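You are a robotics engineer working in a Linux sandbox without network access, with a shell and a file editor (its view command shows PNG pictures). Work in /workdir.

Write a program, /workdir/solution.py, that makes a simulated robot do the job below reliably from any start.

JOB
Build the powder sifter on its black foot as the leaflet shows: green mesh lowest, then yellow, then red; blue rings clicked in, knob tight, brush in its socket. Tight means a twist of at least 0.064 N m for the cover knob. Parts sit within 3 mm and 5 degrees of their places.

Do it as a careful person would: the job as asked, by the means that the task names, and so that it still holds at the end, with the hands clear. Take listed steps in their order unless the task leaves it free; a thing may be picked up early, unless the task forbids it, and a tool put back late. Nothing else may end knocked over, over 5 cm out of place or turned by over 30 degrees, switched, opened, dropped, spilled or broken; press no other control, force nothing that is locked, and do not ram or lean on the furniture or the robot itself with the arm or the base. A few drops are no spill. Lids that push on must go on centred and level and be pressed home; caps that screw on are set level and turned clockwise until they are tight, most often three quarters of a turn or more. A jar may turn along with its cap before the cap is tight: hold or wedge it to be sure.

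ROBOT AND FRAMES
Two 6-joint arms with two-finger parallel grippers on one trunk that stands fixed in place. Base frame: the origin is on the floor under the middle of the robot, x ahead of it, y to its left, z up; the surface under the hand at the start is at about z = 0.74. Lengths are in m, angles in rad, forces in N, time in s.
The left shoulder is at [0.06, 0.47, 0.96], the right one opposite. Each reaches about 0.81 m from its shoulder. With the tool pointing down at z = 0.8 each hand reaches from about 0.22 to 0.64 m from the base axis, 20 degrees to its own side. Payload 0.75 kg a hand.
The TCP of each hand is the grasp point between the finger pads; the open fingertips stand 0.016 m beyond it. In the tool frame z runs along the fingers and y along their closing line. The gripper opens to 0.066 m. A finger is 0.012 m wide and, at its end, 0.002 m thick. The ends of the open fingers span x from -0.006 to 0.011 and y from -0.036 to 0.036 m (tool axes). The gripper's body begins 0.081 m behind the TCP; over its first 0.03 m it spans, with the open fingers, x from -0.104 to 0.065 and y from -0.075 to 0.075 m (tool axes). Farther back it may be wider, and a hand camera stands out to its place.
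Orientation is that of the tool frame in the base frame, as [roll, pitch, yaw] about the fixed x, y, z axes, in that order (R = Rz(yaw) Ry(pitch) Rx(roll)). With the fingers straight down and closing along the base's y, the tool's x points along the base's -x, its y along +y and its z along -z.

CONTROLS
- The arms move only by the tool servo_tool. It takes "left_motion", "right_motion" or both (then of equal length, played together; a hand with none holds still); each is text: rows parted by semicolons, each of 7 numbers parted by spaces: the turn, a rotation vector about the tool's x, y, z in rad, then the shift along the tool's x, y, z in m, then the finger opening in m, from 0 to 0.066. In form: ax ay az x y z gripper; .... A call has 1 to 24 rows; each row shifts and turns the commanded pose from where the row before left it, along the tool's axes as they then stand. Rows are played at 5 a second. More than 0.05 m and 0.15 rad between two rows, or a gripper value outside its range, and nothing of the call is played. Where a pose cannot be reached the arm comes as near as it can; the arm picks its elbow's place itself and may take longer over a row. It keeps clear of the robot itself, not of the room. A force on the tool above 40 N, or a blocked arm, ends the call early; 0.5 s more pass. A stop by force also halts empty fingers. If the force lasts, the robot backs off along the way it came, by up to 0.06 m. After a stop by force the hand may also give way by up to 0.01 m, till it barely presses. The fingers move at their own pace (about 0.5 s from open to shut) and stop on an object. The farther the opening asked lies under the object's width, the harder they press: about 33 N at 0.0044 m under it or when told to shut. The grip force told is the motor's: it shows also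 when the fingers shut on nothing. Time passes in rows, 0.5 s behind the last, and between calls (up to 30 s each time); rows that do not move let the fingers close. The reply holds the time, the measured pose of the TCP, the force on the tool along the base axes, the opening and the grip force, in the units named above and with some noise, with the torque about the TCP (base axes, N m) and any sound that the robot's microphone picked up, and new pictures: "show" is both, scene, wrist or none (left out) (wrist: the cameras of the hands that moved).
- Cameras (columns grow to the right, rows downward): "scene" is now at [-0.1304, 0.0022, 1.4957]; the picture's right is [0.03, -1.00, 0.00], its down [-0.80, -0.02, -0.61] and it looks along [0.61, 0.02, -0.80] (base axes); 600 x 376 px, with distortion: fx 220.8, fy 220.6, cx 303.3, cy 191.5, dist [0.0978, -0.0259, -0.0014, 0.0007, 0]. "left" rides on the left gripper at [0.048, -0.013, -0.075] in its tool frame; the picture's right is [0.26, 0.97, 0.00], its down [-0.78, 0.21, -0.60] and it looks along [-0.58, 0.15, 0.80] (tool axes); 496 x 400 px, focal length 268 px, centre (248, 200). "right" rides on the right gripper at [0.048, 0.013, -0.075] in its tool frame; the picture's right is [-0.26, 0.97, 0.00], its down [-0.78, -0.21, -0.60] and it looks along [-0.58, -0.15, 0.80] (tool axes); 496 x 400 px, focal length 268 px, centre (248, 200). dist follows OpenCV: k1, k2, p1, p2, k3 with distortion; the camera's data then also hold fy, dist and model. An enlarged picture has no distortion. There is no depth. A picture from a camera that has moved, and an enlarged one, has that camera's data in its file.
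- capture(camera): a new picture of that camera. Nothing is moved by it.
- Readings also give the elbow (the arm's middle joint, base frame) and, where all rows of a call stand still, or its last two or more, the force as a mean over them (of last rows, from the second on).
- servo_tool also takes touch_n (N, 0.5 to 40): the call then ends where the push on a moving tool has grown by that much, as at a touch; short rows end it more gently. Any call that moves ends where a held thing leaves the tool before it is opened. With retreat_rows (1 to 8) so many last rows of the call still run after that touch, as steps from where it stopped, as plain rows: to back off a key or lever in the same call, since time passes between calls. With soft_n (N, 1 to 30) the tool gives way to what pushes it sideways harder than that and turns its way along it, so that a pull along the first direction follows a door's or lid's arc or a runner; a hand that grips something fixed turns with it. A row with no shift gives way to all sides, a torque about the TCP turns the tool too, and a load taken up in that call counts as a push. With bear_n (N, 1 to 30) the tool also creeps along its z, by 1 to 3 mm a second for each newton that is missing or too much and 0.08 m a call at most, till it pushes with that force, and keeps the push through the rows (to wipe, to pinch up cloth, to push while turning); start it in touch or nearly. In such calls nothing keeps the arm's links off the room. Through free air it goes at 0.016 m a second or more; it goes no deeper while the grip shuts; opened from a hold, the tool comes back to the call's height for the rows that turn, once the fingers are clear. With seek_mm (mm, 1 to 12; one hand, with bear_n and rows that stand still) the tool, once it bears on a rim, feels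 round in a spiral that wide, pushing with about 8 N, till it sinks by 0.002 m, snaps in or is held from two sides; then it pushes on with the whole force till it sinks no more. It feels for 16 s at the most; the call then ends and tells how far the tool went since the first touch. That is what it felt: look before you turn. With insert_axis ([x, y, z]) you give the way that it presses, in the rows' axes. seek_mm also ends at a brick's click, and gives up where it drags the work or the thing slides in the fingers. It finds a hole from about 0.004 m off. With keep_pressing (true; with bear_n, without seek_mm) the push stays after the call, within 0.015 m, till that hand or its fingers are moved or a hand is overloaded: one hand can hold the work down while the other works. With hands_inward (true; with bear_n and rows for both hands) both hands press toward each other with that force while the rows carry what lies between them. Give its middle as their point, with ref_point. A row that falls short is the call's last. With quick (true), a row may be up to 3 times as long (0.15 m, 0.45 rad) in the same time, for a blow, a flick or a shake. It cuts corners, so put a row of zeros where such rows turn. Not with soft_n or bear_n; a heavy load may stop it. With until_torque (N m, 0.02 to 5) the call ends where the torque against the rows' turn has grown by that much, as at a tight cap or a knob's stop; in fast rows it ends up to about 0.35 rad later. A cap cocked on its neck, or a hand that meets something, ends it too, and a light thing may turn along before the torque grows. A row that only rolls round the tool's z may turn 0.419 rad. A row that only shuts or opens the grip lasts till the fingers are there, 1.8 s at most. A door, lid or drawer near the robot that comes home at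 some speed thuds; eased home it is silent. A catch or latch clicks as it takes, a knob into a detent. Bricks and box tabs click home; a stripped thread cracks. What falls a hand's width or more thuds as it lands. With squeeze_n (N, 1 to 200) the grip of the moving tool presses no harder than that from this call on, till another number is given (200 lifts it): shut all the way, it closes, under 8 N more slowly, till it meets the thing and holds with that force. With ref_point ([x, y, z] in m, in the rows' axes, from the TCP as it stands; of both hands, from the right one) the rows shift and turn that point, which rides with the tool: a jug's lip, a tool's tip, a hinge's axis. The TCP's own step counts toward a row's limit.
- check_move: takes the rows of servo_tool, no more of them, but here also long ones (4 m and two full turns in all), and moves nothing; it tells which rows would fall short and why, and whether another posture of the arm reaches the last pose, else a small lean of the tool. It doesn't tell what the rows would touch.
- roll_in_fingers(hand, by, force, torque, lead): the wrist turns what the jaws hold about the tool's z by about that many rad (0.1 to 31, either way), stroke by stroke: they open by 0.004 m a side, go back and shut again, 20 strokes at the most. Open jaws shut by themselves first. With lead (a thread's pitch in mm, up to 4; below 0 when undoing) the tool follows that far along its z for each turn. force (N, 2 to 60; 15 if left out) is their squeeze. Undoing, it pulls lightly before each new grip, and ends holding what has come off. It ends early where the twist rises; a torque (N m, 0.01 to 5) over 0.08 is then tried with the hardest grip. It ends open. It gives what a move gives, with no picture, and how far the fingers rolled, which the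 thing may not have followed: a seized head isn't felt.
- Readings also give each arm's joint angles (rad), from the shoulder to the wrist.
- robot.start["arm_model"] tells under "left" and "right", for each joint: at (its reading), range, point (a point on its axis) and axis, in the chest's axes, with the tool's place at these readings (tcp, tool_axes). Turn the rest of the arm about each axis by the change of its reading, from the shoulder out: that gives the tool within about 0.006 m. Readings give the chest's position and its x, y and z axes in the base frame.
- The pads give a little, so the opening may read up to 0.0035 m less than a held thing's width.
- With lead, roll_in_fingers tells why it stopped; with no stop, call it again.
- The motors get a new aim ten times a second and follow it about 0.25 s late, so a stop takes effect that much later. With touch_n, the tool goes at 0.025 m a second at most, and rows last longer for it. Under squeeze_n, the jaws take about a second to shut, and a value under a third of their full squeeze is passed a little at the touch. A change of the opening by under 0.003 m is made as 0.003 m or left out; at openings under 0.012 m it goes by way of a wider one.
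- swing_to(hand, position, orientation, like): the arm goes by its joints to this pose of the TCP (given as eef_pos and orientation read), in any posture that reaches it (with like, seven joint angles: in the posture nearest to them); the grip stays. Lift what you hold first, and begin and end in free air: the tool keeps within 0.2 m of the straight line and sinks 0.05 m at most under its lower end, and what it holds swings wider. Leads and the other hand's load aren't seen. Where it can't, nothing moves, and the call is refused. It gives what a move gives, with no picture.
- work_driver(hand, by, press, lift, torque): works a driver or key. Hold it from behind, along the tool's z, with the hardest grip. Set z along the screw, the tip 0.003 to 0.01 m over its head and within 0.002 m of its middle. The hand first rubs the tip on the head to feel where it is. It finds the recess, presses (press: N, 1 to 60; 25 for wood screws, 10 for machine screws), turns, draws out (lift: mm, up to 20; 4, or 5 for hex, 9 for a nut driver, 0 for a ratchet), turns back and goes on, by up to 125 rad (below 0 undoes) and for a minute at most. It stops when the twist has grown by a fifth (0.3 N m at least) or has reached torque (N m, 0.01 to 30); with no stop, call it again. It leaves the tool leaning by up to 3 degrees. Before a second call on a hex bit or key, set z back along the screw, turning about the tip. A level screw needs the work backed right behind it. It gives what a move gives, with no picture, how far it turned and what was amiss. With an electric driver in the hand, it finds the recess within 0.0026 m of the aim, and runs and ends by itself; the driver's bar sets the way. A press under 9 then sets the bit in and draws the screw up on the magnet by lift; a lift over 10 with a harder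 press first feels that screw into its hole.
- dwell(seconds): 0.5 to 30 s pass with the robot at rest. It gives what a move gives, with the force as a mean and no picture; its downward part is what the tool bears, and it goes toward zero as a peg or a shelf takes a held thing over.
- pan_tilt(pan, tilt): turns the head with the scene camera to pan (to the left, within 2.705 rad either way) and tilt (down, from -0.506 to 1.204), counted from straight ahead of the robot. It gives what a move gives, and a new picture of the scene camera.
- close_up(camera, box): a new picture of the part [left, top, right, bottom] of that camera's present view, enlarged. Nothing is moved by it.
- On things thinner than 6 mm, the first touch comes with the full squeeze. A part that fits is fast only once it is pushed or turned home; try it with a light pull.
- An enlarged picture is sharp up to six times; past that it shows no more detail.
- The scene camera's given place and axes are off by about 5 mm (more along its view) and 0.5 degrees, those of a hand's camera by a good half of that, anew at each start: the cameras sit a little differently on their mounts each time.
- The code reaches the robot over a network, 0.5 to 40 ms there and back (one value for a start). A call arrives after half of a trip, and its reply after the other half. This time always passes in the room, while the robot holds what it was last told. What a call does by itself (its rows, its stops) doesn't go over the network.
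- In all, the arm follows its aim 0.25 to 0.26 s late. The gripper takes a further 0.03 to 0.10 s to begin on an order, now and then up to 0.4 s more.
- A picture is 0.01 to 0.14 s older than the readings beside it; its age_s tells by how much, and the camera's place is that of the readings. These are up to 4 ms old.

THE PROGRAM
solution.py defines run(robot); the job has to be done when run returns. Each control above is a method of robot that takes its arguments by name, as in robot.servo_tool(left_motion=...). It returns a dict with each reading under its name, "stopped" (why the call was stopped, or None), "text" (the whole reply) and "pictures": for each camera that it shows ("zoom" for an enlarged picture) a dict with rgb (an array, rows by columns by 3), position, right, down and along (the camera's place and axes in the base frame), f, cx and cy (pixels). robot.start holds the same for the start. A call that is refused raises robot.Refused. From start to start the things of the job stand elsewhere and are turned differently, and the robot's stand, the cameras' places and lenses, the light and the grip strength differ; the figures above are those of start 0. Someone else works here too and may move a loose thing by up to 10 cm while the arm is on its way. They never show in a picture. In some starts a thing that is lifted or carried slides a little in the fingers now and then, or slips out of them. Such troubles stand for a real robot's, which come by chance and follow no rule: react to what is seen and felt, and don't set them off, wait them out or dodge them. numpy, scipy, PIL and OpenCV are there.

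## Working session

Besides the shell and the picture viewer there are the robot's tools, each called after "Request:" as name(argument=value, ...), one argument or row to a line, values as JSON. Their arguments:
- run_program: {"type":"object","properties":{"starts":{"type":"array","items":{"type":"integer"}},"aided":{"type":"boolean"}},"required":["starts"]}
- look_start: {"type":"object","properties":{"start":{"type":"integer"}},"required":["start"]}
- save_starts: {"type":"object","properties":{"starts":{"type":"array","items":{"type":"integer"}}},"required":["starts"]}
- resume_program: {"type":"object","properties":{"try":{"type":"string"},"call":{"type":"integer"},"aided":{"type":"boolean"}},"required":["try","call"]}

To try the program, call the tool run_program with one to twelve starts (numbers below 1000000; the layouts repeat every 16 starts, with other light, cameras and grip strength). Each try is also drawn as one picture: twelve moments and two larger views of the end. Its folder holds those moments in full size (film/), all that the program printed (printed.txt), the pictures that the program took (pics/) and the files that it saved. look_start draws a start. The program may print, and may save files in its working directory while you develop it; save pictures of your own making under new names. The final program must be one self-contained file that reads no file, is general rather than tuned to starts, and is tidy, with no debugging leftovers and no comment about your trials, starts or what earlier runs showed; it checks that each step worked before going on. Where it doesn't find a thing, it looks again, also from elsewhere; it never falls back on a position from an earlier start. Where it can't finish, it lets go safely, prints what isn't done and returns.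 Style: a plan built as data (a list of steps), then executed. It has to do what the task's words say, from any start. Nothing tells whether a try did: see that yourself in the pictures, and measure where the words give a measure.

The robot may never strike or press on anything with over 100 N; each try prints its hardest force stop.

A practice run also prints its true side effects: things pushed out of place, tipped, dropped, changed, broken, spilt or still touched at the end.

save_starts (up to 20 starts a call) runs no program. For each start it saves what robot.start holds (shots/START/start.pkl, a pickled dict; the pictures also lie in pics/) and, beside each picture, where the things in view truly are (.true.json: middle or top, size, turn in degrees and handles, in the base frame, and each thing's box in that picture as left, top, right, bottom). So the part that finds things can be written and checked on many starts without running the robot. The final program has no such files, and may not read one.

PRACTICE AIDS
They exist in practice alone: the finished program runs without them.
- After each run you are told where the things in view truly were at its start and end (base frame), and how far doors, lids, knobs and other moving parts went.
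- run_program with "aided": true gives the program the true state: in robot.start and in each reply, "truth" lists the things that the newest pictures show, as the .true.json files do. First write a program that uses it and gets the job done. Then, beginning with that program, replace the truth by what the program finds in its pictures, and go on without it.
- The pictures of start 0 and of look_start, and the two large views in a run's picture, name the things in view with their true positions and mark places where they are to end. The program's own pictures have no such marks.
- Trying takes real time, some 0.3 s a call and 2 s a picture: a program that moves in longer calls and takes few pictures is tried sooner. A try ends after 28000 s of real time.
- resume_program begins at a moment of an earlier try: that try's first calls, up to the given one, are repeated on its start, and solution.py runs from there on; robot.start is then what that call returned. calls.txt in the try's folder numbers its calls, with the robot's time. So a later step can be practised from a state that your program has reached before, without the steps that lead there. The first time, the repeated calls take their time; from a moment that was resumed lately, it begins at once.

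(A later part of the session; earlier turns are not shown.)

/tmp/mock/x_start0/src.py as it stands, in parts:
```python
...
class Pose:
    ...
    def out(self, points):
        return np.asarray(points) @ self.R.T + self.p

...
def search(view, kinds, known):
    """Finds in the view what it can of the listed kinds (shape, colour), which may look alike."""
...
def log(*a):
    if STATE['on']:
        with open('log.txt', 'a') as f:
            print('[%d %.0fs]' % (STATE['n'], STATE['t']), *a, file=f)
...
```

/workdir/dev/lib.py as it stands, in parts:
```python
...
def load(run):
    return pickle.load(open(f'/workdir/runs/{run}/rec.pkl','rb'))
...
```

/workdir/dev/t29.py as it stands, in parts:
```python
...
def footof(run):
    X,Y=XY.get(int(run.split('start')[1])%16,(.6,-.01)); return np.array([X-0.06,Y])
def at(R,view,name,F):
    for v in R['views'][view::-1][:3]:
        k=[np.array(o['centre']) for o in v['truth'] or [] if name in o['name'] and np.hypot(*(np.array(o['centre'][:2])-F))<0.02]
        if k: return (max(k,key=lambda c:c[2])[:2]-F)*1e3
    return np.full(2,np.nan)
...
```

View /workdir/pics/m.png

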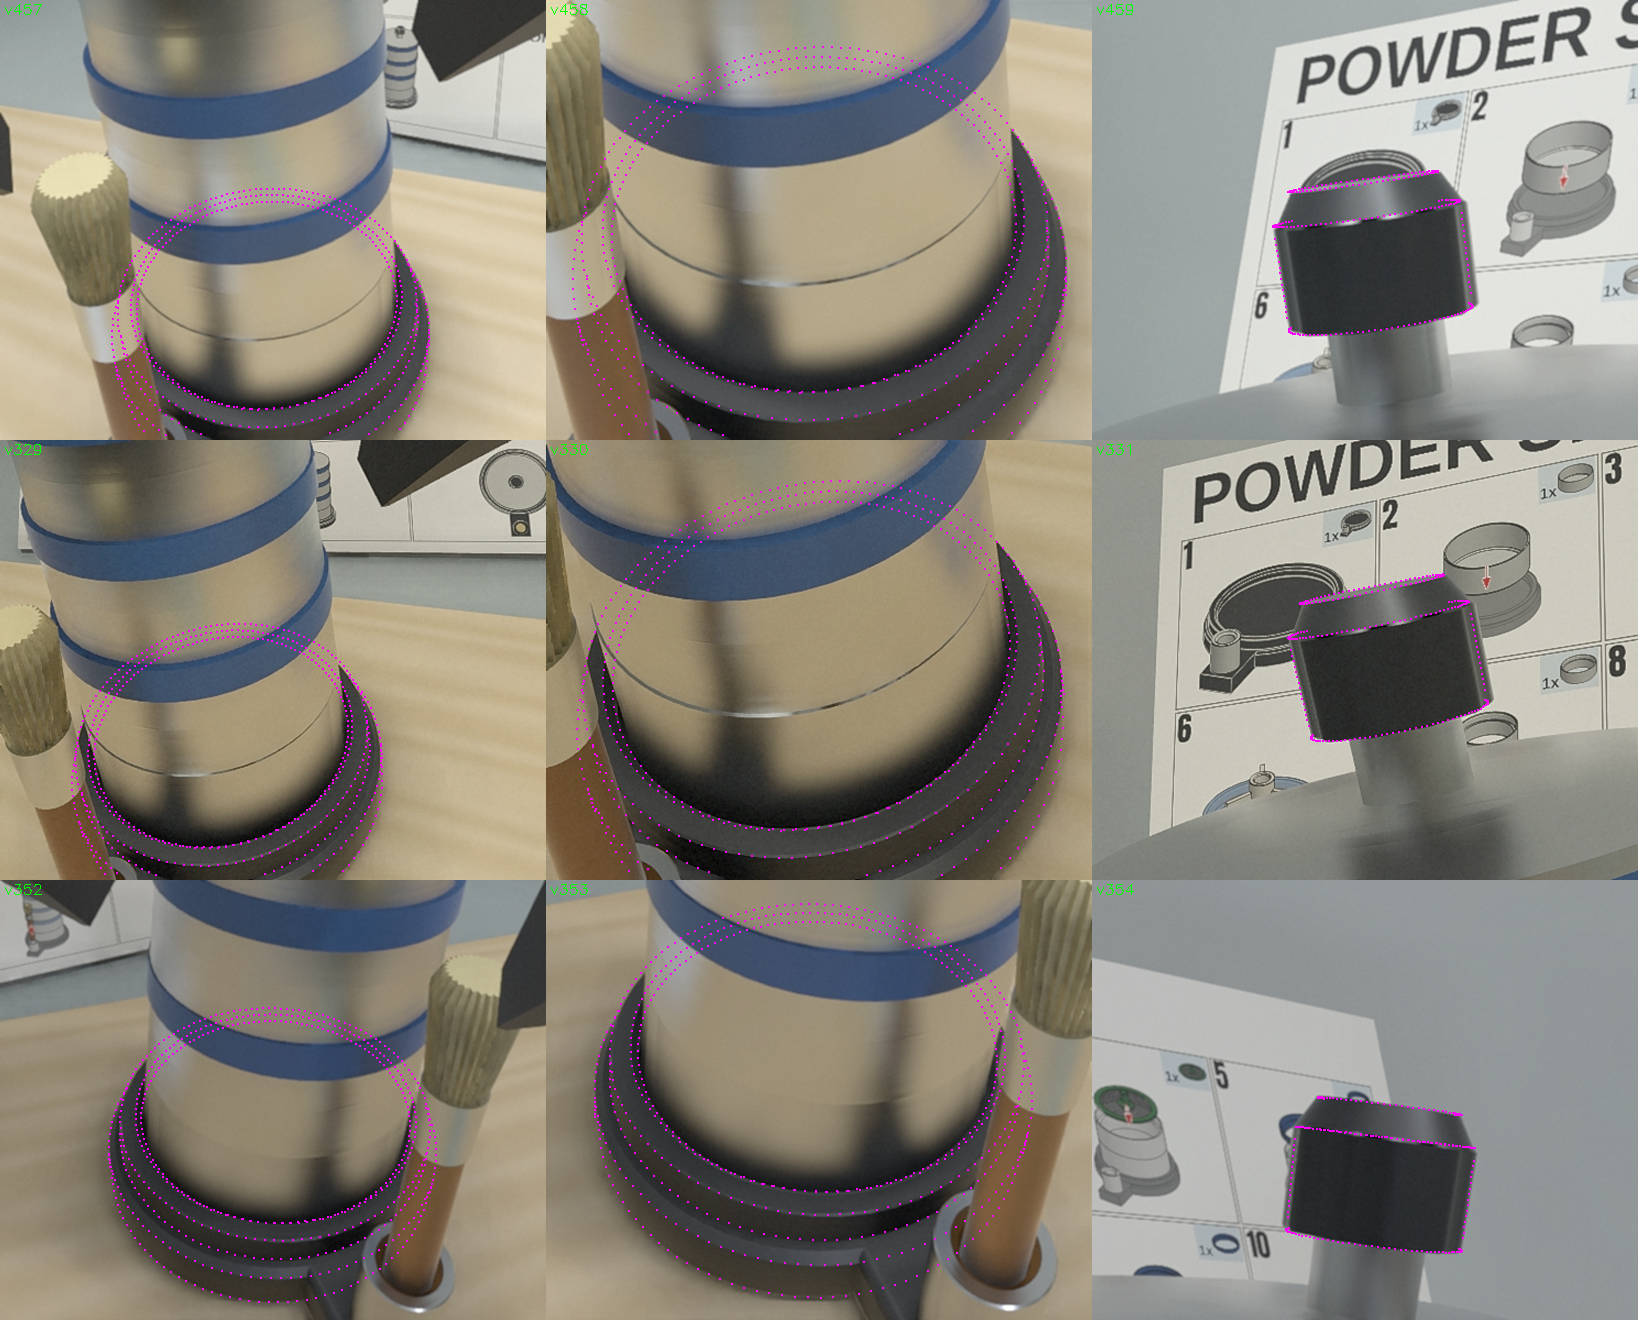

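```bash
cd /workdir/dev; cat > t35.py <<'E'
"""centring against the truth: t35.py RUN.."""
import sys,re,numpy as np,pickle
from t29 import footof,at
np.set_printoptions(precision=1,suppress=True,linewidth=220)
for run in sys.argv[1:]:
    R=pickle.load(open(f'/workdir/runs/{run}/rec.pkl','rb')); F=footof(run); view=0; out=[]; last=''
    f=lambda a:'%.1f,%.1f'%tuple(a[:2])
    for l in open(f'/workdir/runs/{run}/log.txt'):
        m=re.search(r'fit#(\d+) v(\d+) ',l)
        if m: view=int(m.group(2))
        v=[np.array(x.split(),float) for x in re.findall(r'\[([-\d. e]+)\]',l.split(']',1)[-1])]
        T=lambda: '%.0f,%.0f'%tuple(at(R,view,'knob',F))
        if '] OFFSET' in l: out.append('\n     OFF %s z%.1f T%s'%(f(v[0]),v[0][2],T()))
        if 'STROKE' in l: last='d %s T%s'%(f(v[0]),T())
        if 'CENTRE' in l:
            if last: out.append('last '+last); last=''
            out.append('tr %s d %s T%s'%(f(v[1]),f(v[0]),T()))
        if 'STEP brush' in l: out.append('BRUSH')
    print(run,' | '.join(out))
E
python t35.py $(cd ../runs; ls -d 022_start*)
```

```text
022_start299 
     OFF -0.8,-0.4 z1.7 T0,0 | last d -0.3,4.0 T1,4 | tr 0.1,-2.0 d -4.2,0.9 T-3,1 | tr 3.0,-2.7 d -1.0,2.0 T0,2 | tr 3.0,-3.0 d -1.7,2.9 T-1,3 | tr 3.0,-3.0 d -5.3,-2.5 T-4,-3 | tr 3.0,-1.8 d -1.8,2.2 T-1,2 | BRUSH | 
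     OFF -5.8,0.6 z-1.6 T-4,-1 | tr 2.9,-0.3 d 1.5,-0.4 T3,-1 | tr 1.7,0.1 d 1.7,-0.2 T3,-1 | tr 0.7,0.2 d 1.4,0.2 T3,-1 | tr -0.1,0.1 d 0.1,-0.0 T2,-1 | 
     OFF -1.6,1.7 z-3.0 T2,-1 | tr 0.8,-0.8 d -0.5,0.3 T3,-2 | 
     OFF -0.3,0.0 z-2.7 T3,-2
022_start300 
     OFF -3.6,-1.5 z1.9 T-4,-1 | last d 0.8,-0.8 T0,-1 | tr -0.4,0.4 d -1.6,-4.0 T-2,-4 | tr 0.9,3.0 d 0.4,-3.6 T0,-3 | tr 0.7,3.0 d 0.2,-2.9 T0,-3 | tr 0.5,3.0 d 0.6,-4.1 T0,-4 | tr 0.2,3.0 d 0.0,-4.4 T-1,-4 | BRUSH | 
     OFF -0.7,-4.8 z-1.0 T-1,-4 | tr 0.3,2.4 d 1.6,1.1 T1,2 | tr -0.9,1.5 d -0.6,1.7 T-1,3 | tr -0.6,0.6 d -0.1,1.5 T-1,2 | tr -0.5,-0.3 d -0.8,-0.0 T-1,1 | tr -0.1,-0.3 d 0.3,0.4 T0,1 | 
     OFF -0.3,0.7 z-1.1 T0,1
022_start301 
     OFF -2.9,0.8 z1.8 T-3,1 | last d -4.1,-1.8 T-4,-1 | tr 2.1,0.9 d 3.1,0.1 T3,0 | tr -0.4,0.8 d 3.3,-0.2 T3,0 | tr -2.4,0.9 d 1.7,0.3 T2,0 | tr -3.0,0.7 d 1.9,0.3 T2,0 | tr -3.0,0.6 d 2.7,0.5 T3,0 | BRUSH | 
     OFF 2.6,0.8 z-1.3 T3,0 | 
     OFF 2.6,0.8 z-1.1 T3,0 | tr -1.3,-0.4 d 0.8,-0.7 T0,-1 | tr -1.9,0.1 d -0.1,-0.4 T0,-1 | 
     OFF -0.2,-0.3 z-1.1 T0,-1
022_start302 
     OFF -2.6,2.6 z2.0 T-3,3 | last d -0.7,-0.3 T-2,0 | tr 0.3,0.2 d 0.9,0.4 T0,1 | tr -0.4,-0.2 d 0.8,1.5 T0,3 | tr -0.9,-1.1 d 0.7,0.8 T0,2 | tr -1.3,-1.5 d 0.5,0.3 T0,1 | BRUSH | 
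     OFF -3.4,-2.7 z-4.2 T0,1 | tr 1.7,1.4 d 0.6,-2.7 T4,1 | tr 1.2,3.0 d 0.5,-1.9 T4,2 | tr 0.9,3.0 d -0.2,-0.8 T3,3 | tr 1.0,3.0 d 0.3,-0.9 T3,3 | tr 0.9,3.0 d 0.0,-0.5 T4,3 | 
     OFF 2.4,1.2 z-0.9 T4,3 | tr -1.2,-0.6 d -0.1,0.7 T1,3 | 
     OFF 1.3,2.2 z-1.0 T1,3 | tr -0.7,-1.1 d 0.7,-0.1 T0,1 | tr -1.3,-1.1 d -1.1,0.2 T-1,1 | tr -0.6,-1.2 d 0.2,-1.0 T0,0 | tr -0.7,-0.6 d -0.8,0.9 T-1,2 | tr -0.3,-1.0 d 0.3,-0.8 T0,0
022_start303 
     OFF -4.1,1.6 z2.0 T-4,2 | last d -2.6,-2.5 T-2,-2 | tr 1.3,1.3 d -2.5,3.1 T-2,3 | tr 3.0,-1.2 d -2.6,1.6 T-2,2 | tr 3.0,-2.2 d -2.1,0.3 T-2,1 | tr 3.0,-2.4 d -2.0,0.0 T-2,1 | tr 3.0,-2.4 d -2.2,-0.1 T-2,0 | BRUSH | 
     OFF -2.3,0.1 z-1.1 T-2,0 | tr 1.1,-0.0 d 0.3,-0.6 T0,0 | 
     OFF 0.1,-0.6 z-1.0 T0,0
022_start305 
     OFF -4.8,1.3 z2.0 T-5,2 | last d 0.5,-1.5 T0,-1 | tr -0.2,0.7 d 0.2,1.2 T0,3 | tr -0.4,-0.3 d -0.6,1.2 T-1,3 | tr -0.0,-1.0 d -0.5,1.4 T-1,3 | tr 0.3,-1.8 d -0.9,0.2 T-2,1 | tr 0.8,-1.9 d -0.8,-0.9 T-1,1 | BRUSH | 
     OFF -1.7,1.2 z-1.2 T-1,1 | tr 0.9,-0.6 d -0.9,0.4 T0,-1 | tr 1.6,-1.0 d 0.0,0.5 T0,-1 | 
     OFF 0.2,-0.1 z-1.1 T0,-1
022_start306 
     OFF -1.9,2.4 z1.7 T-2,3 | last d -2.1,-2.1 T-3,-1 | tr 1.1,1.0 d -0.8,2.6 T-1,3 | tr 1.7,-1.0 d -1.5,0.8 T-2,2 | tr 2.6,-1.5 d -0.0,0.3 T0,1 | BRUSH | 
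     OFF -0.1,1.3 z-1.1 T0,1
022_start307 
     OFF -2.0,2.1 z2.0 T-2,2 | last d 0.7,1.8 T0,2 | tr -0.4,-0.9 d -0.8,-0.4 T-1,0 | tr 0.3,-0.6 d 0.5,-0.5 T0,0 | BRUSH | 
     OFF 0.1,-0.5 z-1.1 T0,0
022_start312 
     OFF -2.2,4.8 z1.9 T-2,5 | last d 0.5,0.7 T1,2 | tr -0.3,-0.3 d 0.6,-1.5 T1,0 | tr -0.7,0.9 d -0.4,-1.1 T-0,0 | tr -0.5,1.5 d -0.8,-1.4 T-0,-1 | tr -0.0,2.4 d -1.5,-0.8 T-1,0 | tr 0.7,2.7 d -1.5,-0.4 T-1,0 | BRUSH | 
     OFF -0.7,-0.3 z-1.3 T-1,0
022_start313 
     OFF -4.3,3.1 z1.8 T-5,4 | last d 1.8,-0.7 T1,0 | tr -0.9,0.4 d -3.0,-1.7 T-4,-1 | tr 1.5,1.7 d 0.0,-0.6 T-1,0 | BRUSH | 
     OFF -0.8,-1.3 z-1.2 T-1,0
022_start314 
     OFF -2.6,3.8 z1.9 T-3,4 | last d -0.2,-0.6 T0,0 | tr 0.1,0.3 d 0.3,-3.4 T0,-2 | tr -0.2,3.0 d 0.6,-1.6 T1,-1 | tr -0.6,3.0 d 0.1,-1.3 T0,0 | tr -0.6,3.0 d 0.3,-2.4 T0,-2 | tr -0.8,3.0 d -0.7,-2.5 T-1,-1 | BRUSH | 
     OFF -1.0,-1.0 z-1.1 T-1,-1
022_start320 
     OFF 2.5,2.1 z1.9 T3,2 | last d 2.4,2.3 T3,2 | tr -1.2,-1.1 d 1.5,-0.3 T2,0 | tr -2.5,-0.9 d 3.1,-1.0 T4,-1 | tr -3.0,-0.3 d 3.7,-0.4 T4,0 | tr -3.0,-0.1 d 3.6,0.0 T4,0 | tr -3.0,-0.1 d 4.0,-0.4 T5,0 | BRUSH | 
     OFF 8.1,-5.0 z5.2 T4,0 | tr -3.0,2.5 d 7.3,-2.6 T3,2 | tr -3.0,3.0 d 4.3,-0.6 T-0,4 | tr -3.0,3.0 d 4.1,0.2 T-0,4 | tr -3.0,2.9 d 4.0,1.1 T-0,5 | tr -3.0,2.3 d 6.2,-1.0 T2,3 | 
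     OFF 1.5,2.9 z-0.9 T2,3 | tr -0.7,-1.4 d -3.0,-0.2 T-3,0 | tr 1.7,-1.2 d 0.1,0.1 T-0,1 | 
     OFF 0.3,-0.0 z-1.0 T-0,1
```

```bash
cd /workdir/dev; cat > t36.py <<'E'
"""pose minus aim at the stroke's ends, over time"""
import sys,re,numpy as np,pickle
from scipy.spatial.transform import Rotation
np.set_printoptions(precision=1,suppress=True,linewidth=220)
run=sys.argv[1]; R=pickle.load(open(f'/workdir/runs/{run}/rec.pkl','rb'))
A={a['call']:a for a in R['arm']}
for l in open(f'/workdir/runs/{run}/log.txt'):
    m=re.match(r'\[(\d+) .*?\] (STROKE \d+|CENTRE)',l)
    if m:
        n=int(m.group(1)); a=A.get(n if 'STROKE' in l else n+1)
        if a: print(m.group(2),a['side'],(a['pose'][0]-a['aim'][0])*1e3,Rotation.from_matrix(a['pose'][1]@a['aim'][1].T).as_rotvec()*57.3,'dq',(a['q']-a['qa'])*1e3,'aim',a['aim'][0]*1e3)
E
python t36.py 022_start300; grep -e TEXT ../runs/022_start300/log.txt | tail -5 | cut -c1-250
```

```text
STROKE 1 right [ -1.8  -1.9 -11.9] [-1.1  1.  -0.5] dq [ 1.7  2.1 27.3 -9.9 -8.5  5.1] aim [539.8 -54.1 973.7]
STROKE 2 right [ -2.5  -2.6 -11.5] [-1.2  0.7 -0.4] dq [  1.7  -4.9  40.4 -10.1 -14.7  -0.3] aim [539.8 -54.1 973.4]
STROKE 3 right [ -2.9  -2.6 -11. ] [-1.1  0.8 -0. ] dq [  0.7  -3.9  36.4  -7.3 -10.9  -5.8] aim [539.8 -54.1 973.1]
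STROKE 4 right [ -2.7  -3.5 -11.2] [-1.   0.5 -0.2] dq [  0.7 -10.9  49.2  -7.5 -19.9 -12. ] aim [539.8 -54.1 972.8]
STROKE 5 right [ -2.2  -4.  -11.2] [-1.2  0.5 -0.3] dq [  0.7 -10.9  48.5 -10.6 -17.4  -7.6] aim [539.8 -54.1 972.6]
STROKE 6 right [ -2.7  -4.1 -11.1] [-1.   0.6 -0.6] dq [  0.7 -15.9  57.4  -9.8 -25.5  -5. ] aim [539.8 -54.1 972.2]
STROKE 7 right [ -2.8  -3.9 -11. ] [-1.   0.6 -0.7] dq [  1.7 -17.9  61.7 -10.  -29.8  -4.5] aim [539.8 -54.1 972. ]
STROKE 8 right [ -2.3  -4.5 -10.9] [-1.1  0.7 -0.6] dq [ -1.3 -13.9  55.7 -10.2 -22.   -3.9] aim [539.8 -54.1 971.7]
STROKE 9 right [ -3.4  -5.3 -11.3] [-1.1  0.5 -0.5] dq [  0.7 -20.9  71.   -8.3 -30.4 -10.5] aim [539.9 -54.1 971.5]
STROKE 10 right [ -3.2  -5.2 -11. ] [-1.   0.5 -0.4] dq [ -1.3 -20.9  67.8  -8.5 -27.5 -11.8] aim [539.9 -54.1 971.2]
STROKE 11 right [ -2.9  -4.7 -10. ] [-1.1  0.4 -0.6] dq [  0.7 -20.9  65.3 -10.6 -27.   -8.5] aim [539.9 -54.1 971. ]
STROKE 12 right [ -3.   -5.4 -10. ] [-1.2  0.3 -0.6] dq [  0.7 -22.9  66.2 -13.8 -28.2  -8.9] aim [539.9 -54.1 970.7]
STROKE 13 right [-3.1 -5.  -9.4] [-1.   0.4 -0.6] dq [  0.7 -24.9  69.5  -9.  -30.5 -10.4] aim [539.9 -54.1 970.4]
STROKE 14 right [-2.2 -6.3 -9.9] [-1.1  0.4 -0.3] dq [ -3.3 -19.   61.5  -9.2 -23.7 -11.8] aim [539.9 -54.1 970.1]
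STROKE 15 right [ -3.2  -6.4 -10.4] [-1.1  0.3 -0.7] dq [ -1.3 -30.   82.7 -11.3 -38.1 -13.4] aim [539.9 -54.1 969.9]
STROKE 16 right [ -2.6  -6.5 -10.6] [-1.1  0.3 -0.4] dq [ -3.3 -23.   71.8  -9.5 -30.3 -15.8] aim [539.9 -54.1 969.6]
STROKE 17 right [-3.1 -6.6 -9.9] [-1.1  0.4 -0.8] dq [ -1.3 -32.   82.9  -9.7 -38.5 -12.3] aim [539.9 -54.1 969.3]
STROKE 18 right [ -2.4  -6.8 -10.5] [-1.   0.2 -0.9] dq [ -3.3 -32.   85.9  -9.9 -40.6 -12.6] aim [539.9 -54.1 969. ]
STROKE 19 right [-2.3 -7.5 -9.7] [-1.1  0.4 -0.6] dq [ -5.3 -28.   76.   -8.1 -31.9 -12.1] aim [539.9 -54.1 968.7]
STROKE 20 right [-3.  -6.5 -9.2] [-1.   0.2 -0.3] dq [ -3.3 -28.1  75.   -8.3 -31.1 -17.5] aim [539.9 -54.1 968.4]
STROKE 21 right [-2.7 -6.9 -9.4] [-1.1  0.1 -0.7] dq [ -1.3 -32.1  83.4 -10.4 -38.6 -15.1] aim [539.9 -54.1 968.2]
STROKE 22 right [-2.3 -7.9 -9.2] [-1.3  0.3 -0.4] dq [ -3.3 -26.1  69.7 -13.6 -26.  -12.7] aim [539.9 -54.1 968. ]
STROKE 23 right [-3.  -7.5 -8.4] [-1.1 -0.1 -0.8] dq [ -3.3 -39.1  94.6 -10.6 -44.9 -19.6] aim [539.9 -54.1 968. ]
CENTRE right [-2.2 -8.3 -8.2] [-1.1 -0.1 -0.8] dq [ -5.3 -37.1  87.6 -12.6 -39.9 -17.6] aim [539.9 -54.1 968. ]
CENTRE right [-2.6 -7.4 -8.4] [-1.1  0.1 -0.4] dq [ -3.3 -32.1  78.6 -10.6 -32.9 -19.6] aim [539.9 -54.1 968. ]
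CENTRE right [-1.6 -8.5 -8.8] [-1.2 -0.2 -0.5] dq [ -5.3 -33.1  82.6 -13.6 -36.9 -21.6] aim [539.9 -54.1 968. ]
CENTRE right [-2.3 -8.7 -8. ] [-1.1 -0.  -0.6] dq [ -5.3 -37.1  87.6 -10.6 -37.9 -19.6] aim [539.9 -54.1 968. ]
CENTRE right [-2.2 -9.3 -7.9] [-1.1 -0.  -0.8] dq [ -5.3 -39.1  90.6 -12.6 -39.9 -17.6] aim [539.9 -54.1 968. ]
CENTRE right [ -1.8  -1.7 -11.6] [-1.1  0.9 -0.3] dq [  3.1   5.2  20.5 -12.8  -5.3   4.8] aim [540.  -53.8 968.1]
CENTRE right [ -3.   -0.9 -10.8] [-1.1  0.8 -0.1] dq [ 3.1  2.2 24.5 -9.8 -5.3  1.8] aim [540.  -53.8 968.1]
CENTRE right [ -1.4  -1.2 -10.5] [-1.1  0.8 -0.5] dq [  3.1   3.2  20.5 -12.8  -9.3   8.8] aim [540.  -53.8 968.1]
CENTRE right [ -1.4  -1.6 -10.2] [-1.1  0.8 -0.5] dq [  3.1   0.2  24.5 -12.8 -10.3   8.8] aim [540.  -53.8 968.1]
CENTRE right [ -1.2  -0.8 -13.1] [-1.2  1.1 -0. ] dq [ 0.8 20.7 -0.7  4.8  8.8 -5. ] aim [535.2 -46.9 974.8]
[194 229s]    TEXT servo_tool ['heard: snap']
[350 414s]    TEXT servo_tool ['heard: snap']
[513 603s]    TEXT servo_tool ['heard: snap']
```

```bash
cd /workdir/dev; L() { grep -v -e 'fit#' -e ' option ' ../runs/$1/log.txt | awk -v a=$2 -v b=$3 '{n=substr($1,2)+0} n>=a && n<=b' | cut -c1-170; }; L 022_start299 66 80; echo ...; L 022_start299 478 600 | grep -e gap -e SETB -e plan -e STEP -e aside -e SEATED -e width -e grasp
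```

```text
[67 76s]    miss [-0.4164  1.2313  0.4279] q [ 1.056  0.799  1.154 -0.225  1.141  1.534]
[70 79s]    at grasp [ 1.4456 -0.0461  0.2492] [ 0.1 -0.7  3.1]
[71 81s]    width 0.0055
[73 84s]    TEXT swing_to ['stopped (right hand): the held thing left the tool; the commanded pose is now the measured one']
[73 84s] SETBACK the right arm was stopped on its way
...
[479 563s]    gap [  0.0098  -0.294  -11.5609] tilt [-0.3054 -0.3705] [-5.3 -3.7  0.1] w 6.0
[481 564s]    gap [-0.6723 -0.6436 -2.9836] tilt [-0.3778 -0.4233] [-2.9 -1.4  1.8] w 6.0
[485 569s] SEATED frame [0.6639 0.2272 0.2761] [-0.0348  0.0848] 0.6911935368577943
[485 569s] STEP red mesh
[485 569s] plan right lean 22 [ 0.3827 -0.3668  0.749 ] True
[496 584s]    at grasp [-0.3775 -1.0853 -0.0394] [-0.8 -0.3  3.5]
[497 586s]    width 0.0103
[505 593s]    gap [  8.384   11.9498 -48.6625] tilt [1.2397 1.6601] [-11.1  -8.3  -3.3] w 10.5
[507 597s]    gap [  0.283   -2.6824 -23.9643] tilt [-0.388 -0.36 ] [-3.1 -3.   0.4] w 10.5
[509 600s]    gap [ -0.13    -1.1662 -18.3922] tilt [ 0.0951 -0.4412] [2.2 1.1 3.8] w 10.5
[511 604s]    gap [ -0.1121  -0.2484 -16.3418] tilt [ 0.1233 -0.1267] [0.1 0.6 2.7] w 10.5
[513 606s]    gap [ -1.0675  -0.8785 -11.2751] tilt [-0.1536 -0.4764] [2.1 1.4 6.4] w 10.5
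[515 607s]    gap [ -0.6835  -0.4504 -19.6543] tilt [ 0.1094 -0.2908] [ 0.5  1.1 -4.4] w 10.5
[517 610s]    gap [ -2.5882  -1.9774 -44.3638] tilt [-1.4171 -1.4915] [-1.3 -1.8  2.9] w 10.5
[519 614s]    gap [  0.3283  -0.8003 -14.8557] tilt [-0.2118  0.1835] [-3.2 -3.1  1.6] w 10.5
[521 617s]    gap [ -0.2963  -0.4882 -16.4088] tilt [-0.0341  0.0106] [-2.2 -1.6  1.8] w 10.5
[523 619s]    gap [ -0.9893  -1.222  -11.0133] tilt [-0.3477 -0.3697] [3.4 2.7 7.5] w 10.5
[525 621s]    gap [ -1.0207  -0.6493 -19.8151] tilt [-0.1781 -0.1458] [ 0.3  0.6 -5.6] w 10.5
[527 624s]    gap [ -1.169   -1.6873 -42.584 ] tilt [-1.2399 -1.0765] [-6.1 -5.4 -0.6] w 10.5
[529 628s]    gap [  0.3657  -0.4398 -17.6966] tilt [-0.2265 -0.1563] [0.  0.9 3.3] w 10.5
[531 629s]    gap [ -1.0013  -0.9665 -11.0067] tilt [-0.5512 -0.3731] [2.  1.8 5.6] w 10.5
[533 630s]    gap [ -3.8905  -2.7847 -10.3115] tilt [-3.8371 -1.9041] [-2.1 -1.5  7.8] w 10.0
[535 632s]    gap [ -3.0572  -0.2602 -20.5892] tilt [-3.7975 -1.6327] [-3.1 -2.3 -3.2] w 10.5
[537 636s]    gap [ -0.6417  -2.2738 -38.7707] tilt [-1.1791 -0.882 ] [0.5 1.2 4.4] w 10.5
[539 639s]    gap [  0.7572  -0.8904 -15.0713] tilt [ 0.4389 -0.1197] [2.4 1.4 3.8] w 10.5
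[541 642s]    gap [  0.3506   0.128  -11.6646] tilt [0.5485 0.5652] [-12.6  -9.2  -2.9] w 10.5
[543 646s]    gap [ -0.5438  -0.0655 -18.6849] tilt [-0.1406 -0.3504] [2.3 0.4 3.2] w 10.5
[545 648s]    gap [ -0.9103  -0.139  -10.9112] tilt [-0.3148 -0.4534] [3.1 3.2 6.4] w 10.5
[547 649s]    gap [-3.8735 -2.788  -9.2827] tilt [-4.3874 -4.2639] [ 4.5  4.1 12. ] w 10.5
[548 650s] SETBACK the red mesh catches on the frame
[556 657s]    gap [ -6.2942  -2.4579 -48.6688] tilt [-6.5257 -4.8753] [-11.8 -10.5  -3.9] w 10.5
[558 662s]    gap [ -0.7489  -4.2976 -29.8053] tilt [-5.519  -3.4953] [1.8 2.  4.1] w 10.5
[558 662s] SETBACK the right arm does not reach
[564 673s]    aside [2.4049 6.5386 6.279 ] [ 0.1  1.7 -1.7]
[566 676s] plan right lean 30 [0.408  0.0113 0.752 ] True
[577 690s]    at grasp [-0.8011 -2.1985 -2.3567] [-5.6 -9.   3.1]
[578 691s]    width 0.0105
[587 701s]    gap [ -5.0562  -0.7089 -50.916 ] tilt [-0.0679  1.4375] [-9.1 -7.9 -2.4] w 10.5
[589 704s]    gap [ -1.2686  -3.1273 -26.5708] tilt [-0.3513 -0.3768] [-0.6 -0.5  2.5] w 10.5
[591 708s]    gap [ -0.0221  -1.0469 -16.1025] tilt [ 0.0977 -0.3182] [1.9 1.5 3.2] w 10.5
[593 711s]    gap [ -0.188    0.9664 -15.4816] tilt [-0.0975  0.0424] [-1.3 -0.7  2.8] w 10.5
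[595 715s]    gap [  0.051    0.1497 -15.8272] tilt [-0.0539 -0.0096] [-2.7  0.   1.1] w 10.5
[597 716s]    gap [-0.7879  1.3559 -6.1019] tilt [ 0.1442 -0.0353] [1.5 2.1 4.7] w 10.5
[599 718s]    gap [-0.6612  1.5319 -1.4748] tilt [ 0.2165 -0.0718] [0.9 0.1 2.2] w 10.5
```

```bash
cd /workdir/dev; cat > t37.py <<'E'
"""placings that were begun anew"""
import sys,re,glob,numpy as np
DEPTH=dict(pan=8.3,frame=7,mesh=12,ring=7.3,sweeper=18,cover=6,knob=11,brush=29)
for f in sorted(glob.glob(f'/workdir/runs/{sys.argv[1]}_start*/log.txt')):
    step=None; g=[]
    def flush():
        if step and g:
            d=DEPTH[step]; ups=[i for i in range(1,len(g)) if g[i-1][2]<d+1 and g[i][2]>g[i-1][2]+5]
            if ups: print(f.split('/')[3][-3:],step,len(g),' | '.join('%.1f,%.1f,%.1f > %.1f,%.1f,%.1f t%.1f,%.1f'%(*g[i-2][:3],*g[i-1]) for i in ups))
    for l in open(f):
        m=re.search(r'STEP (.*)',l)
        if m: flush(); step=m.group(1).split()[-1]; g=[]
        m=re.search(r'gap \[(.*?)\] tilt \[(.*?)\]',l)
        if m: a=np.array(m.group(1).split(),float); t=np.array(m.group(2).split(),float); g.append((a[0],a[1],-a[2],*t))
    flush()
E
python t37.py 022; echo; python t37.py 021;  L() { grep -v -e 'fit#' -e ' option ' ../runs/$1/log.txt | awk -v a=$2 -v b=$3 '{n=substr($1,2)+0} n>=a && n<=b' | cut -c1-170; }; L 022_start313 236 275; L 022_start312 495 580 | grep -e SETB -e plan -e STEP -e aside -e choice
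```

```text
299 sweeper 10 -1.6,-0.5,15.4 > -0.5,-0.1,18.9 t3.3,1.6
299 sweeper 17 0.4,-0.5,21.9 > -0.2,-0.1,17.6 t-0.6,-0.9 | -0.2,-0.9,22.7 > -0.5,-0.3,16.8 t0.2,-0.3 | -0.3,-0.4,22.1 > -0.6,-0.2,16.8 t-0.3,-1.4
299 mesh 31 -0.1,-0.2,16.3 > -1.1,-0.9,11.3 t-0.2,-0.5 | -0.3,-0.5,16.4 > -1.0,-1.2,11.0 t-0.3,-0.4 | -1.0,-1.0,11.0 > -3.9,-2.8,10.3 t-3.8,-1.9 | 0.8,-0.9,15.1 > 0.4,0.1,11.7 t0.5,0.6 | -0.9,-0.1,10.9 > -3.9,-2.8,9.3 t-4.4,-4.3
300 mesh 11 -0.3,-0.3,17.1 > -1.0,-0.8,11.2 t-0.2,0.3
300 brush 19 -0.3,0.1,32.7 > 0.9,-0.8,22.0 t4.8,-1.3
301 frame 6 -1.5,3.1,22.5 > 3.1,-0.3,5.5 t1.0,-0.3
301 sweeper 10 0.5,-0.8,21.5 > -0.1,0.5,16.2 t0.2,0.7
302 ring 21 0.6,-0.8,5.8 > 0.6,-0.7,5.2 t-0.7,0.2 | 0.3,-1.2,5.9 > -0.4,-1.9,5.7 t-0.6,-0.3
302 frame 11 -3.0,1.1,21.1 > 1.0,-1.1,7.1 t0.3,-0.4 | 1.2,-0.4,8.8 > -0.2,1.0,5.1 t0.1,-0.4
302 sweeper 16 -1.0,0.4,22.0 > -0.6,-0.3,16.7 t-0.4,-0.9 | -1.1,-0.8,15.4 > 0.4,0.8,15.9 t4.9,7.3
303 sweeper 10 0.0,1.2,22.2 > -0.5,0.5,17.3 t-0.6,-0.8
305 sweeper 15 0.9,-0.1,20.1 > -0.0,1.2,15.8 t0.8,-0.3
305 mesh 11 -0.5,-0.0,15.6 > -1.5,-1.2,9.9 t-0.0,-0.2
305 brush 14 2.8,-1.7,22.2 > 2.6,-1.9,9.7 t5.5,-1.2
306 mesh 15 0.3,0.0,14.8 > -0.9,-1.1,10.5 t-0.3,-0.2
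307 frame 7 1.5,0.5,11.3 > 0.8,-1.2,7.3 t0.6,-0.1
307 brush 14 0.4,1.0,33.2 > 2.3,-0.7,24.2 t5.7,-1.0
312 ring 38 -0.4,-3.0,6.9 > -0.7,-4.1,6.8 t-0.5,-1.0 | -0.1,0.3,11.8 > 0.3,-2.1,6.0 t-0.1,-0.5 | -0.3,-1.5,5.0 > -1.1,0.5,1.3 t0.3,0.2 | -0.0,-1.4,5.9 > -0.2,-1.6,3.5 t-0.0,-0.4
313 ring 9 1.4,-0.1,10.7 > 2.5,1.4,6.6 t1.0,0.5
313 sweeper 10 -1.2,-1.2,22.4 > -0.2,-1.2,15.6 t-2.2,2.4
313 mesh 26 0.6,-1.5,10.9 > -1.5,-4.6,8.6 t-1.1,-3.3 | 1.0,-0.0,14.8 > -0.8,-1.9,9.2 t-0.1,0.1 | 0.4,-0.4,15.8 > 0.3,-2.8,10.5 t-0.7,-0.8
313 brush 14 0.0,-0.8,32.0 > 1.8,-2.6,19.9 t5.3,-0.7
314 brush 10 2.0,0.0,32.9 > 0.8,-1.8,29.8 t1.2,-1.2
320 mesh 10 0.1,0.1,16.3 > -2.1,-1.5,10.6 t-0.1,0.0
320 frame 10 0.6,-0.9,7.2 > -0.6,0.2,6.3 t0.1,-0.0

200 ring 12 -0.8,-0.7,3.8 > -0.2,0.3,1.1 t-0.3,-0.4
200 sweeper 13 0.2,-0.8,16.5 > 0.2,-0.8,16.1 t-0.5,-0.3
200 ring 13 1.2,-2.9,4.7 > 0.7,-3.0,4.3 t1.4,-3.1
201 frame 14 -3.1,-2.4,5.6 > -2.5,-2.7,3.9 t-2.5,-4.5 | 0.9,-1.1,11.6 > 1.7,0.8,7.5 t0.4,0.5
201 mesh 6 -0.1,-1.3,10.1 > 0.7,-0.6,6.8 t0.1,-0.0
202 mesh 5 0.7,-0.2,14.4 > -0.5,-1.6,7.9 t0.4,-0.6
203 mesh 18 -2.1,-0.4,12.6 > -2.3,-1.2,9.0 t-3.8,-4.0 | -1.6,-1.3,12.6 > -3.3,-2.3,10.3 t-2.7,-2.5
204 frame 7 -1.5,-0.6,8.9 > 0.5,-2.1,7.4 t0.2,-0.5
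204 cover 6 -1.0,0.5,10.4 > -0.7,1.1,6.1 t0.2,0.4
205 ring 6 -1.2,-1.9,21.1 > 0.9,1.9,8.3 t0.6,0.3
206 mesh 7 -3.7,0.5,25.9 > 2.8,1.6,12.9 t0.4,0.4
208 ring 9 -0.9,0.6,11.4 > 1.0,0.8,7.7 t0.6,0.1
208 ring 12 -1.4,-0.3,5.0 > -1.3,-0.3,1.8 t-0.0,0.3
215 ring 8 -2.3,0.8,21.9 > -0.8,2.7,8.0 t0.2,0.5
[240 275s] SETBACK the frame is not where it was
[252 282s] choice 2.826342261453712
[252 282s] plan left lean 46 [0.3816 0.3323 0.7522] True
[257 292s] SETBACK the frame is not where it was
[268 297s] choice 2.926342261453712
[268 297s] plan left lean 46 [0.382  0.2042 0.7509] True
[273 308s]    miss [-4.4885 -1.6624 -3.3431] q [ 0.997  0.742  1.506 -0.918  1.292  2.194]
[275 312s]    miss [-0.3992  0.4881 -0.597 ] q [ 1.007  0.749  1.504 -0.915  1.299  2.183]
[524 637s] SETBACK there is no way to press with both hands
[544 660s] SETBACK there is no way to press with both hands
[549 672s]    aside [ 1.8348  0.2846 -5.7761] [ 1.5  2.6 -0.7]
[551 674s] choice 4.1228745070242905
[551 674s] plan left lean 46 [0.3927 0.0532 0.752 ] True
```

```bash
cd /workdir/dev; for r in 313 301 305 300 302; do echo == $r; grep -B7 'is not where it was' ../runs/022_start$r/log.txt | grep -e 'fit#' -e SETB -e miss | cut -c1-150; done
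```

```text
== 313
[237 269s]    fit#273 v102 frame p [0.3782 0.3416 0.7429] d [ 1.2  1.  -2.2] ax [ 1.4 -4.9] sc 0.46 n 588 err 0.16 0.14
[237 269s]    fit#274 v102 frame p [0.3782 0.3416 0.7429] d [ 6.5 -7.   4. ] ax [ 1.4 -4.9] sc 0.46 n 589 err 0.16 0.14
[237 269s]    fit#275 v102 frame p [0.3854 0.3401 0.7631] d [-10.7  -0.7   1.2] ax [ 3.5 -2.4] sc 0.17 n 521 err 0.37 0.24
[240 275s]    fit#276 v103 frame p [0.3776 0.3338 0.7391] d [ 3.9 -5.5 -4. ] ax [ 1.2 -4.5] sc 0.34 n 319 err 0.56 0.25
[240 275s]    fit#277 v103 frame p [0.3776 0.3339 0.7391] d [  4.3  -0.8 -10.4] ax [ 1.2 -4.5] sc 0.34 n 319 err 0.56 0.24
[240 275s]    fit#278 v103 frame p [0.3776 0.3338 0.7391] d [  2.5 -11.8   3.9] ax [ 1.2 -4.5] sc 0.34 n 319 err 0.56 0.24
[240 275s] SETBACK the frame is not where it was
[254 287s]    fit#316 v113 frame p [0.378  0.3425 0.7427] d [ 1.5  1.1 -3.3] ax [ 1.3 -4.9] sc 0.43 n 578 err 0.18 0.14
[254 287s]    fit#317 v113 frame p [0.378  0.3425 0.7427] d [ 6.8 -6.9  2.7] ax [ 1.3 -4.9] sc 0.43 n 578 err 0.18 0.14
[254 287s]    fit#318 v113 frame p [0.3947 0.2961 0.7675] d [ -5.2 -12.1  -5. ] ax [5.2 7.4] sc 0.13 n 448 err 0.53 0.29
[257 292s]    fit#319 v114 frame p [0.3744 0.33   0.7398] d [ 3.4 -6.8 -3.7] ax [ 2.1 -3.9] sc 0.32 n 298 err 0.63 0.26
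[257 292s]    fit#320 v114 frame p [0.3744 0.33   0.7398] d [ -0.4  -4.4 -10.2] ax [ 2.1 -3.9] sc 0.32 n 298 err 0.63 0.26
[257 292s]    fit#321 v114 frame p [0.3745 0.3299 0.7397] d [ -9.2 -15.8  -4.1] ax [ 2.1 -3.9] sc 0.30 n 298 err 0.81 0.43
[257 292s] SETBACK the frame is not where it was
[454 520s]    fit#513 v195 frame p [0.3782 0.3417 0.7429] d [ 1.1  1.1 -2. ] ax [ 1.3 -4.9] sc 0.49 n 590 err 0.16 0.13
[454 520s]    fit#514 v195 frame p [0.3724 0.3431 0.7473] d [10.6 -1.6 16.7] ax [-2.2 -3.2] sc 0.24 n 590 err 0.37 0.31
[454 520s]    fit#515 v195 frame p [0.4068 0.3156 0.775 ] d [7.4 9.4 3.9] ax [ 4.8 -5.9] sc 0.12 n 276 err 0.85 0.36
[457 525s]    fit#516 v196 frame p [0.3745 0.3301 0.7397] d [ 3.3 -6.  -4.1] ax [ 2.2 -3.8] sc 0.32 n 292 err 0.65 0.27
[457 525s]    fit#517 v196 frame p [0.3745 0.3301 0.7397] d [ -0.5  -3.5 -10.6] ax [ 2.2 -3.8] sc 0.32 n 292 err 0.65 0.27
[457 525s]    fit#518 v196 frame p [0.3747 0.3308 0.7393] d [-10.9 -15.3  -4.8] ax [ 1.7 -2.7] sc 0.25 n 295 err 0.83 0.43
[457 525s] SETBACK the frame is not where it was
[474 542s]    fit#553 v207 frame p [0.378  0.3342 0.739 ] d [ 3.3 -6.4 -3.9] ax [ 1.3 -4.6] sc 0.36 n 318 err 0.54 0.24
[474 542s]    fit#554 v207 frame p [0.378  0.3342 0.739 ] d [  3.9  -0.7 -11.4] ax [ 1.3 -4.6] sc 0.37 n 318 err 0.54 0.24
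[474 542s]    miss [-3.9345 -5.9331 -7.2318] q [ 0.077  0.258  2.482 -1.044 -0.454  0.442]
[476 546s]    fit#555 v208 frame p [0.3773 0.3329 0.7396] d [ 0.8 -0.1 -0.1] ax [ 1.3 -4.4] sc 0.36 n 318 err 0.44 0.19
[476 546s]    miss [-0.3472 -1.7472  0.9825] q [ 0.094  0.284  2.491 -0.977 -0.471  0.389]
[478 549s]    fit#556 v209 frame p [0.3777 0.3332 0.7397] d [0.4 0.3 0.1] ax [ 1.2 -4.5] sc 0.36 n 325 err 0.44 0.20
[478 549s]    fit#557 v209 frame p [0.3777 0.3332 0.7397] d [-0.5  4.6 -6.9] ax [ 1.2 -4.5] sc 0.36 n 325 err 0.44 0.20
[478 549s] SETBACK the frame is not where it was
== 301
[61 66s]    fit#100 v30 frame p [0.3812 0.2436 0.761 ] d [-1.9 -1.5 -1. ] ax [1.6 3.1] sc 0.73 n 482 err 0.15 0.11
[61 66s]    fit#101 v30 frame p [0.3837 0.2463 0.7453] d [ -3.9 -17.6   0.3] ax [3.5 8. ] sc 0.21 n 590 err 0.32 0.26
[61 66s]    fit#102 v30 frame p [0.3812 0.2436 0.761 ] d [ -5.3 -12.1   9.1] ax [1.6 3.1] sc 0.73 n 481 err 0.15 0.12
[64 70s]    fit#103 v31 frame p [0.3908 0.24   0.7518] d [ 2.2  0.4 -0.8] ax [-0.5  1.3] sc 0.15 n 350 err 0.83 0.50
[64 70s]    fit#104 v31 frame p [0.3905 0.2379 0.752 ] d [ 4.8  1.9 -7.4] ax [-1.3  3.7] sc 0.15 n 355 err 0.90 0.52
[64 70s]    fit#105 v31 frame p [0.3836 0.2519 0.7439] d [  3.7  -1.9 -12.6] ax [-0.2  5.9] sc 0.16 n 308 err 1.06 0.63
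[64 70s] SETBACK the frame is not where it was
== 305
[244 285s]    fit#278 v107 frame p [0.3823 0.3712 0.7578] d [ 0.7 -3.6 -1. ] ax [1.5 2.9] sc 0.55 n 547 err 0.16 0.13
[244 285s]    fit#279 v107 frame p [0.3823 0.3712 0.7578] d [  4.3 -11.5   6.9] ax [1.5 2.9] sc 0.55 n 547 err 0.16 0.13
[247 289s]    fit#280 v108 frame p [0.3733 0.3832 0.763 ] d [-1.9  4.1  8.8] ax [3.2 2.6] sc 0.14 n 280 err 0.96 0.38
[247 289s]    fit#281 v108 frame p [0.3913 0.3724 0.7464] d [ 1.2  0.9 -0.7] ax [3.1 3.1] sc 0.13 n 351 err 0.91 0.53
[247 289s]    fit#282 v108 frame p [0.3937 0.3647 0.7643] d [ 4.2 -0.1  5.5] ax [1.5 3.2] sc 0.11 n 371 err 0.41 0.25
[247 289s] SETBACK the frame is not where it was
== 300
[137 160s]    fit#148 v59 ring p [ 0.6052 -0.3139  0.7575] d [-3.1  0.3  4.4] ax [-2.6  0.6] sc 0.69 n 605 err 0.14 0.12
[140 165s]    fit#149 v60 ring p [ 0.6114 -0.3021  0.7568] d [ 4.7  2.8 -3.8] ax [-2.   0.5] sc 0.15 n 294 err 1.00 0.61
[140 165s]    fit#150 v60 ring p [ 0.6129 -0.3038  0.755 ] d [10.6 -0.7 -1.4] ax [-3.2  1.5] sc 0.15 n 302 err 0.85 0.60
[140 165s] SETBACK the ring is not where it was
== 302
[94 103s]    fit#123 v42 mesh p [0.3422 0.0308 0.7497] d [ 5.6 -0.9 16.7] ax [1.4 1.9] sc 0.66 n 399 err 0.19 0.18
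[97 108s]    fit#124 v43 mesh p [0.3435 0.0351 0.7511] d [-0.1  0.   0.5] ax [1.4 1.6] sc 0.55 n 331 err 0.11 0.18
[97 108s]    fit#125 v43 mesh p [0.3435 0.0351 0.7511] d [1.3 9.4 1. ] ax [1.4 1.6] sc 0.56 n 331 err 0.11 0.18
[97 108s]    miss [ 1.5313  9.1399 -3.352 ] q [ 1.134  0.599  1.686 -0.674  0.564  1.365]
[99 111s]    fit#126 v44 mesh p [0.3545 0.0253 0.7664] d [ 7.  -2.1 10.4] ax [-0.2  1.9] sc 0.26 n 331 err 0.23 0.25
[99 111s]    fit#127 v44 mesh p [0.3552 0.0251 0.7668] d [  4.6 -11.8   9.3] ax [1.3 1.6] sc 0.30 n 322 err 0.19 0.23
[99 111s]    fit#128 v44 mesh p [0.3462 0.0423 0.7673] d [ 1.7 -3.1 16.7] ax [-0.5  3.7] sc 0.15 n 353 err 0.25 0.31
[99 111s] SETBACK the mesh is not where it was
```

```bash
cd /workdir/dev; cat > t38.py <<'E'
"""scores of the sightings while picking"""
import sys,re,glob,numpy as np
from collections import defaultdict
D=defaultdict(list)
for f in sorted(glob.glob(f'/workdir/runs/02[0-9]_start*/log.txt')):
    on=False; V={}
    for l in open(f):
        if '] plan ' in l: on=True; V={}
        m=re.search(r'fit#\d+ v(\d+) (\w+) .*sc (\S+) n (\d+)',l)
        if on and m: V[int(m.group(1))]=max(V.get(int(m.group(1)),(0,0,'')),(float(m.group(3))*int(m.group(4))**.5,float(m.group(3)),m.group(2)))
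        if on and ('at grasp' in l or 'SETBACK' in l):
            on=False; v=[V[k] for k in sorted(V)]
            if v: D[v[0][2]]+=[(x[1],'SETBACK' in l and x is v[-1],f.split('/')[3]) for x in v]
for s,v in D.items():
    good=np.array([x[0] for x in v if not x[1]])
    print(s,len(good),np.percentile(good,[0,2,10,50]).round(2),'rejected',sorted((x[0],x[2][-3:]) for x in v if x[1]))
E
python t38.py; python - <<'E'
import pickle
R=pickle.load(open('/workdir/runs/022_start302/rec.pkl','rb'))
for i in (42,43,44,45,53,54): print(i,R['views'][i]['call'],[ (o['centre']) for o in R['views'][i]['truth'] if 'green' in o['name']])
E
```

```text
pan 108 [0.43 0.44 0.53 0.61] rejected []
frame 324 [0.36 0.42 0.48 0.56] rejected [(0.13, '305'), (0.15, '301'), (0.32, '313'), (0.32, '313'), (0.34, '313'), (0.36, '313')]
mesh 304 [0.44 0.48 0.52 0.61] rejected [(0.12, '206'), (0.15, '203'), (0.3, '302')]
ring 312 [0.36 0.47 0.55 0.68] rejected [(0.15, '300')]
sweeper 331 [0.49 0.55 0.59 0.65] rejected []
cover 129 [0.37 0.4  0.44 0.54] rejected [(0.14, '202')]
knob 93 [0.41 0.41 0.44 0.54] rejected []
brush 98 [0.53 0.54 0.6  0.65] rejected []
42 94 [[0.353, 0.04, 0.763]]
43 97 [[0.353, 0.04, 0.763]]
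44 99 [[0.386, 0.026, 0.763]]
45 104 [[0.386, 0.026, 0.763]]
53 111 [[0.386, 0.026, 0.763]]
54 113 [[0.386, 0.026, 0.763]]
```

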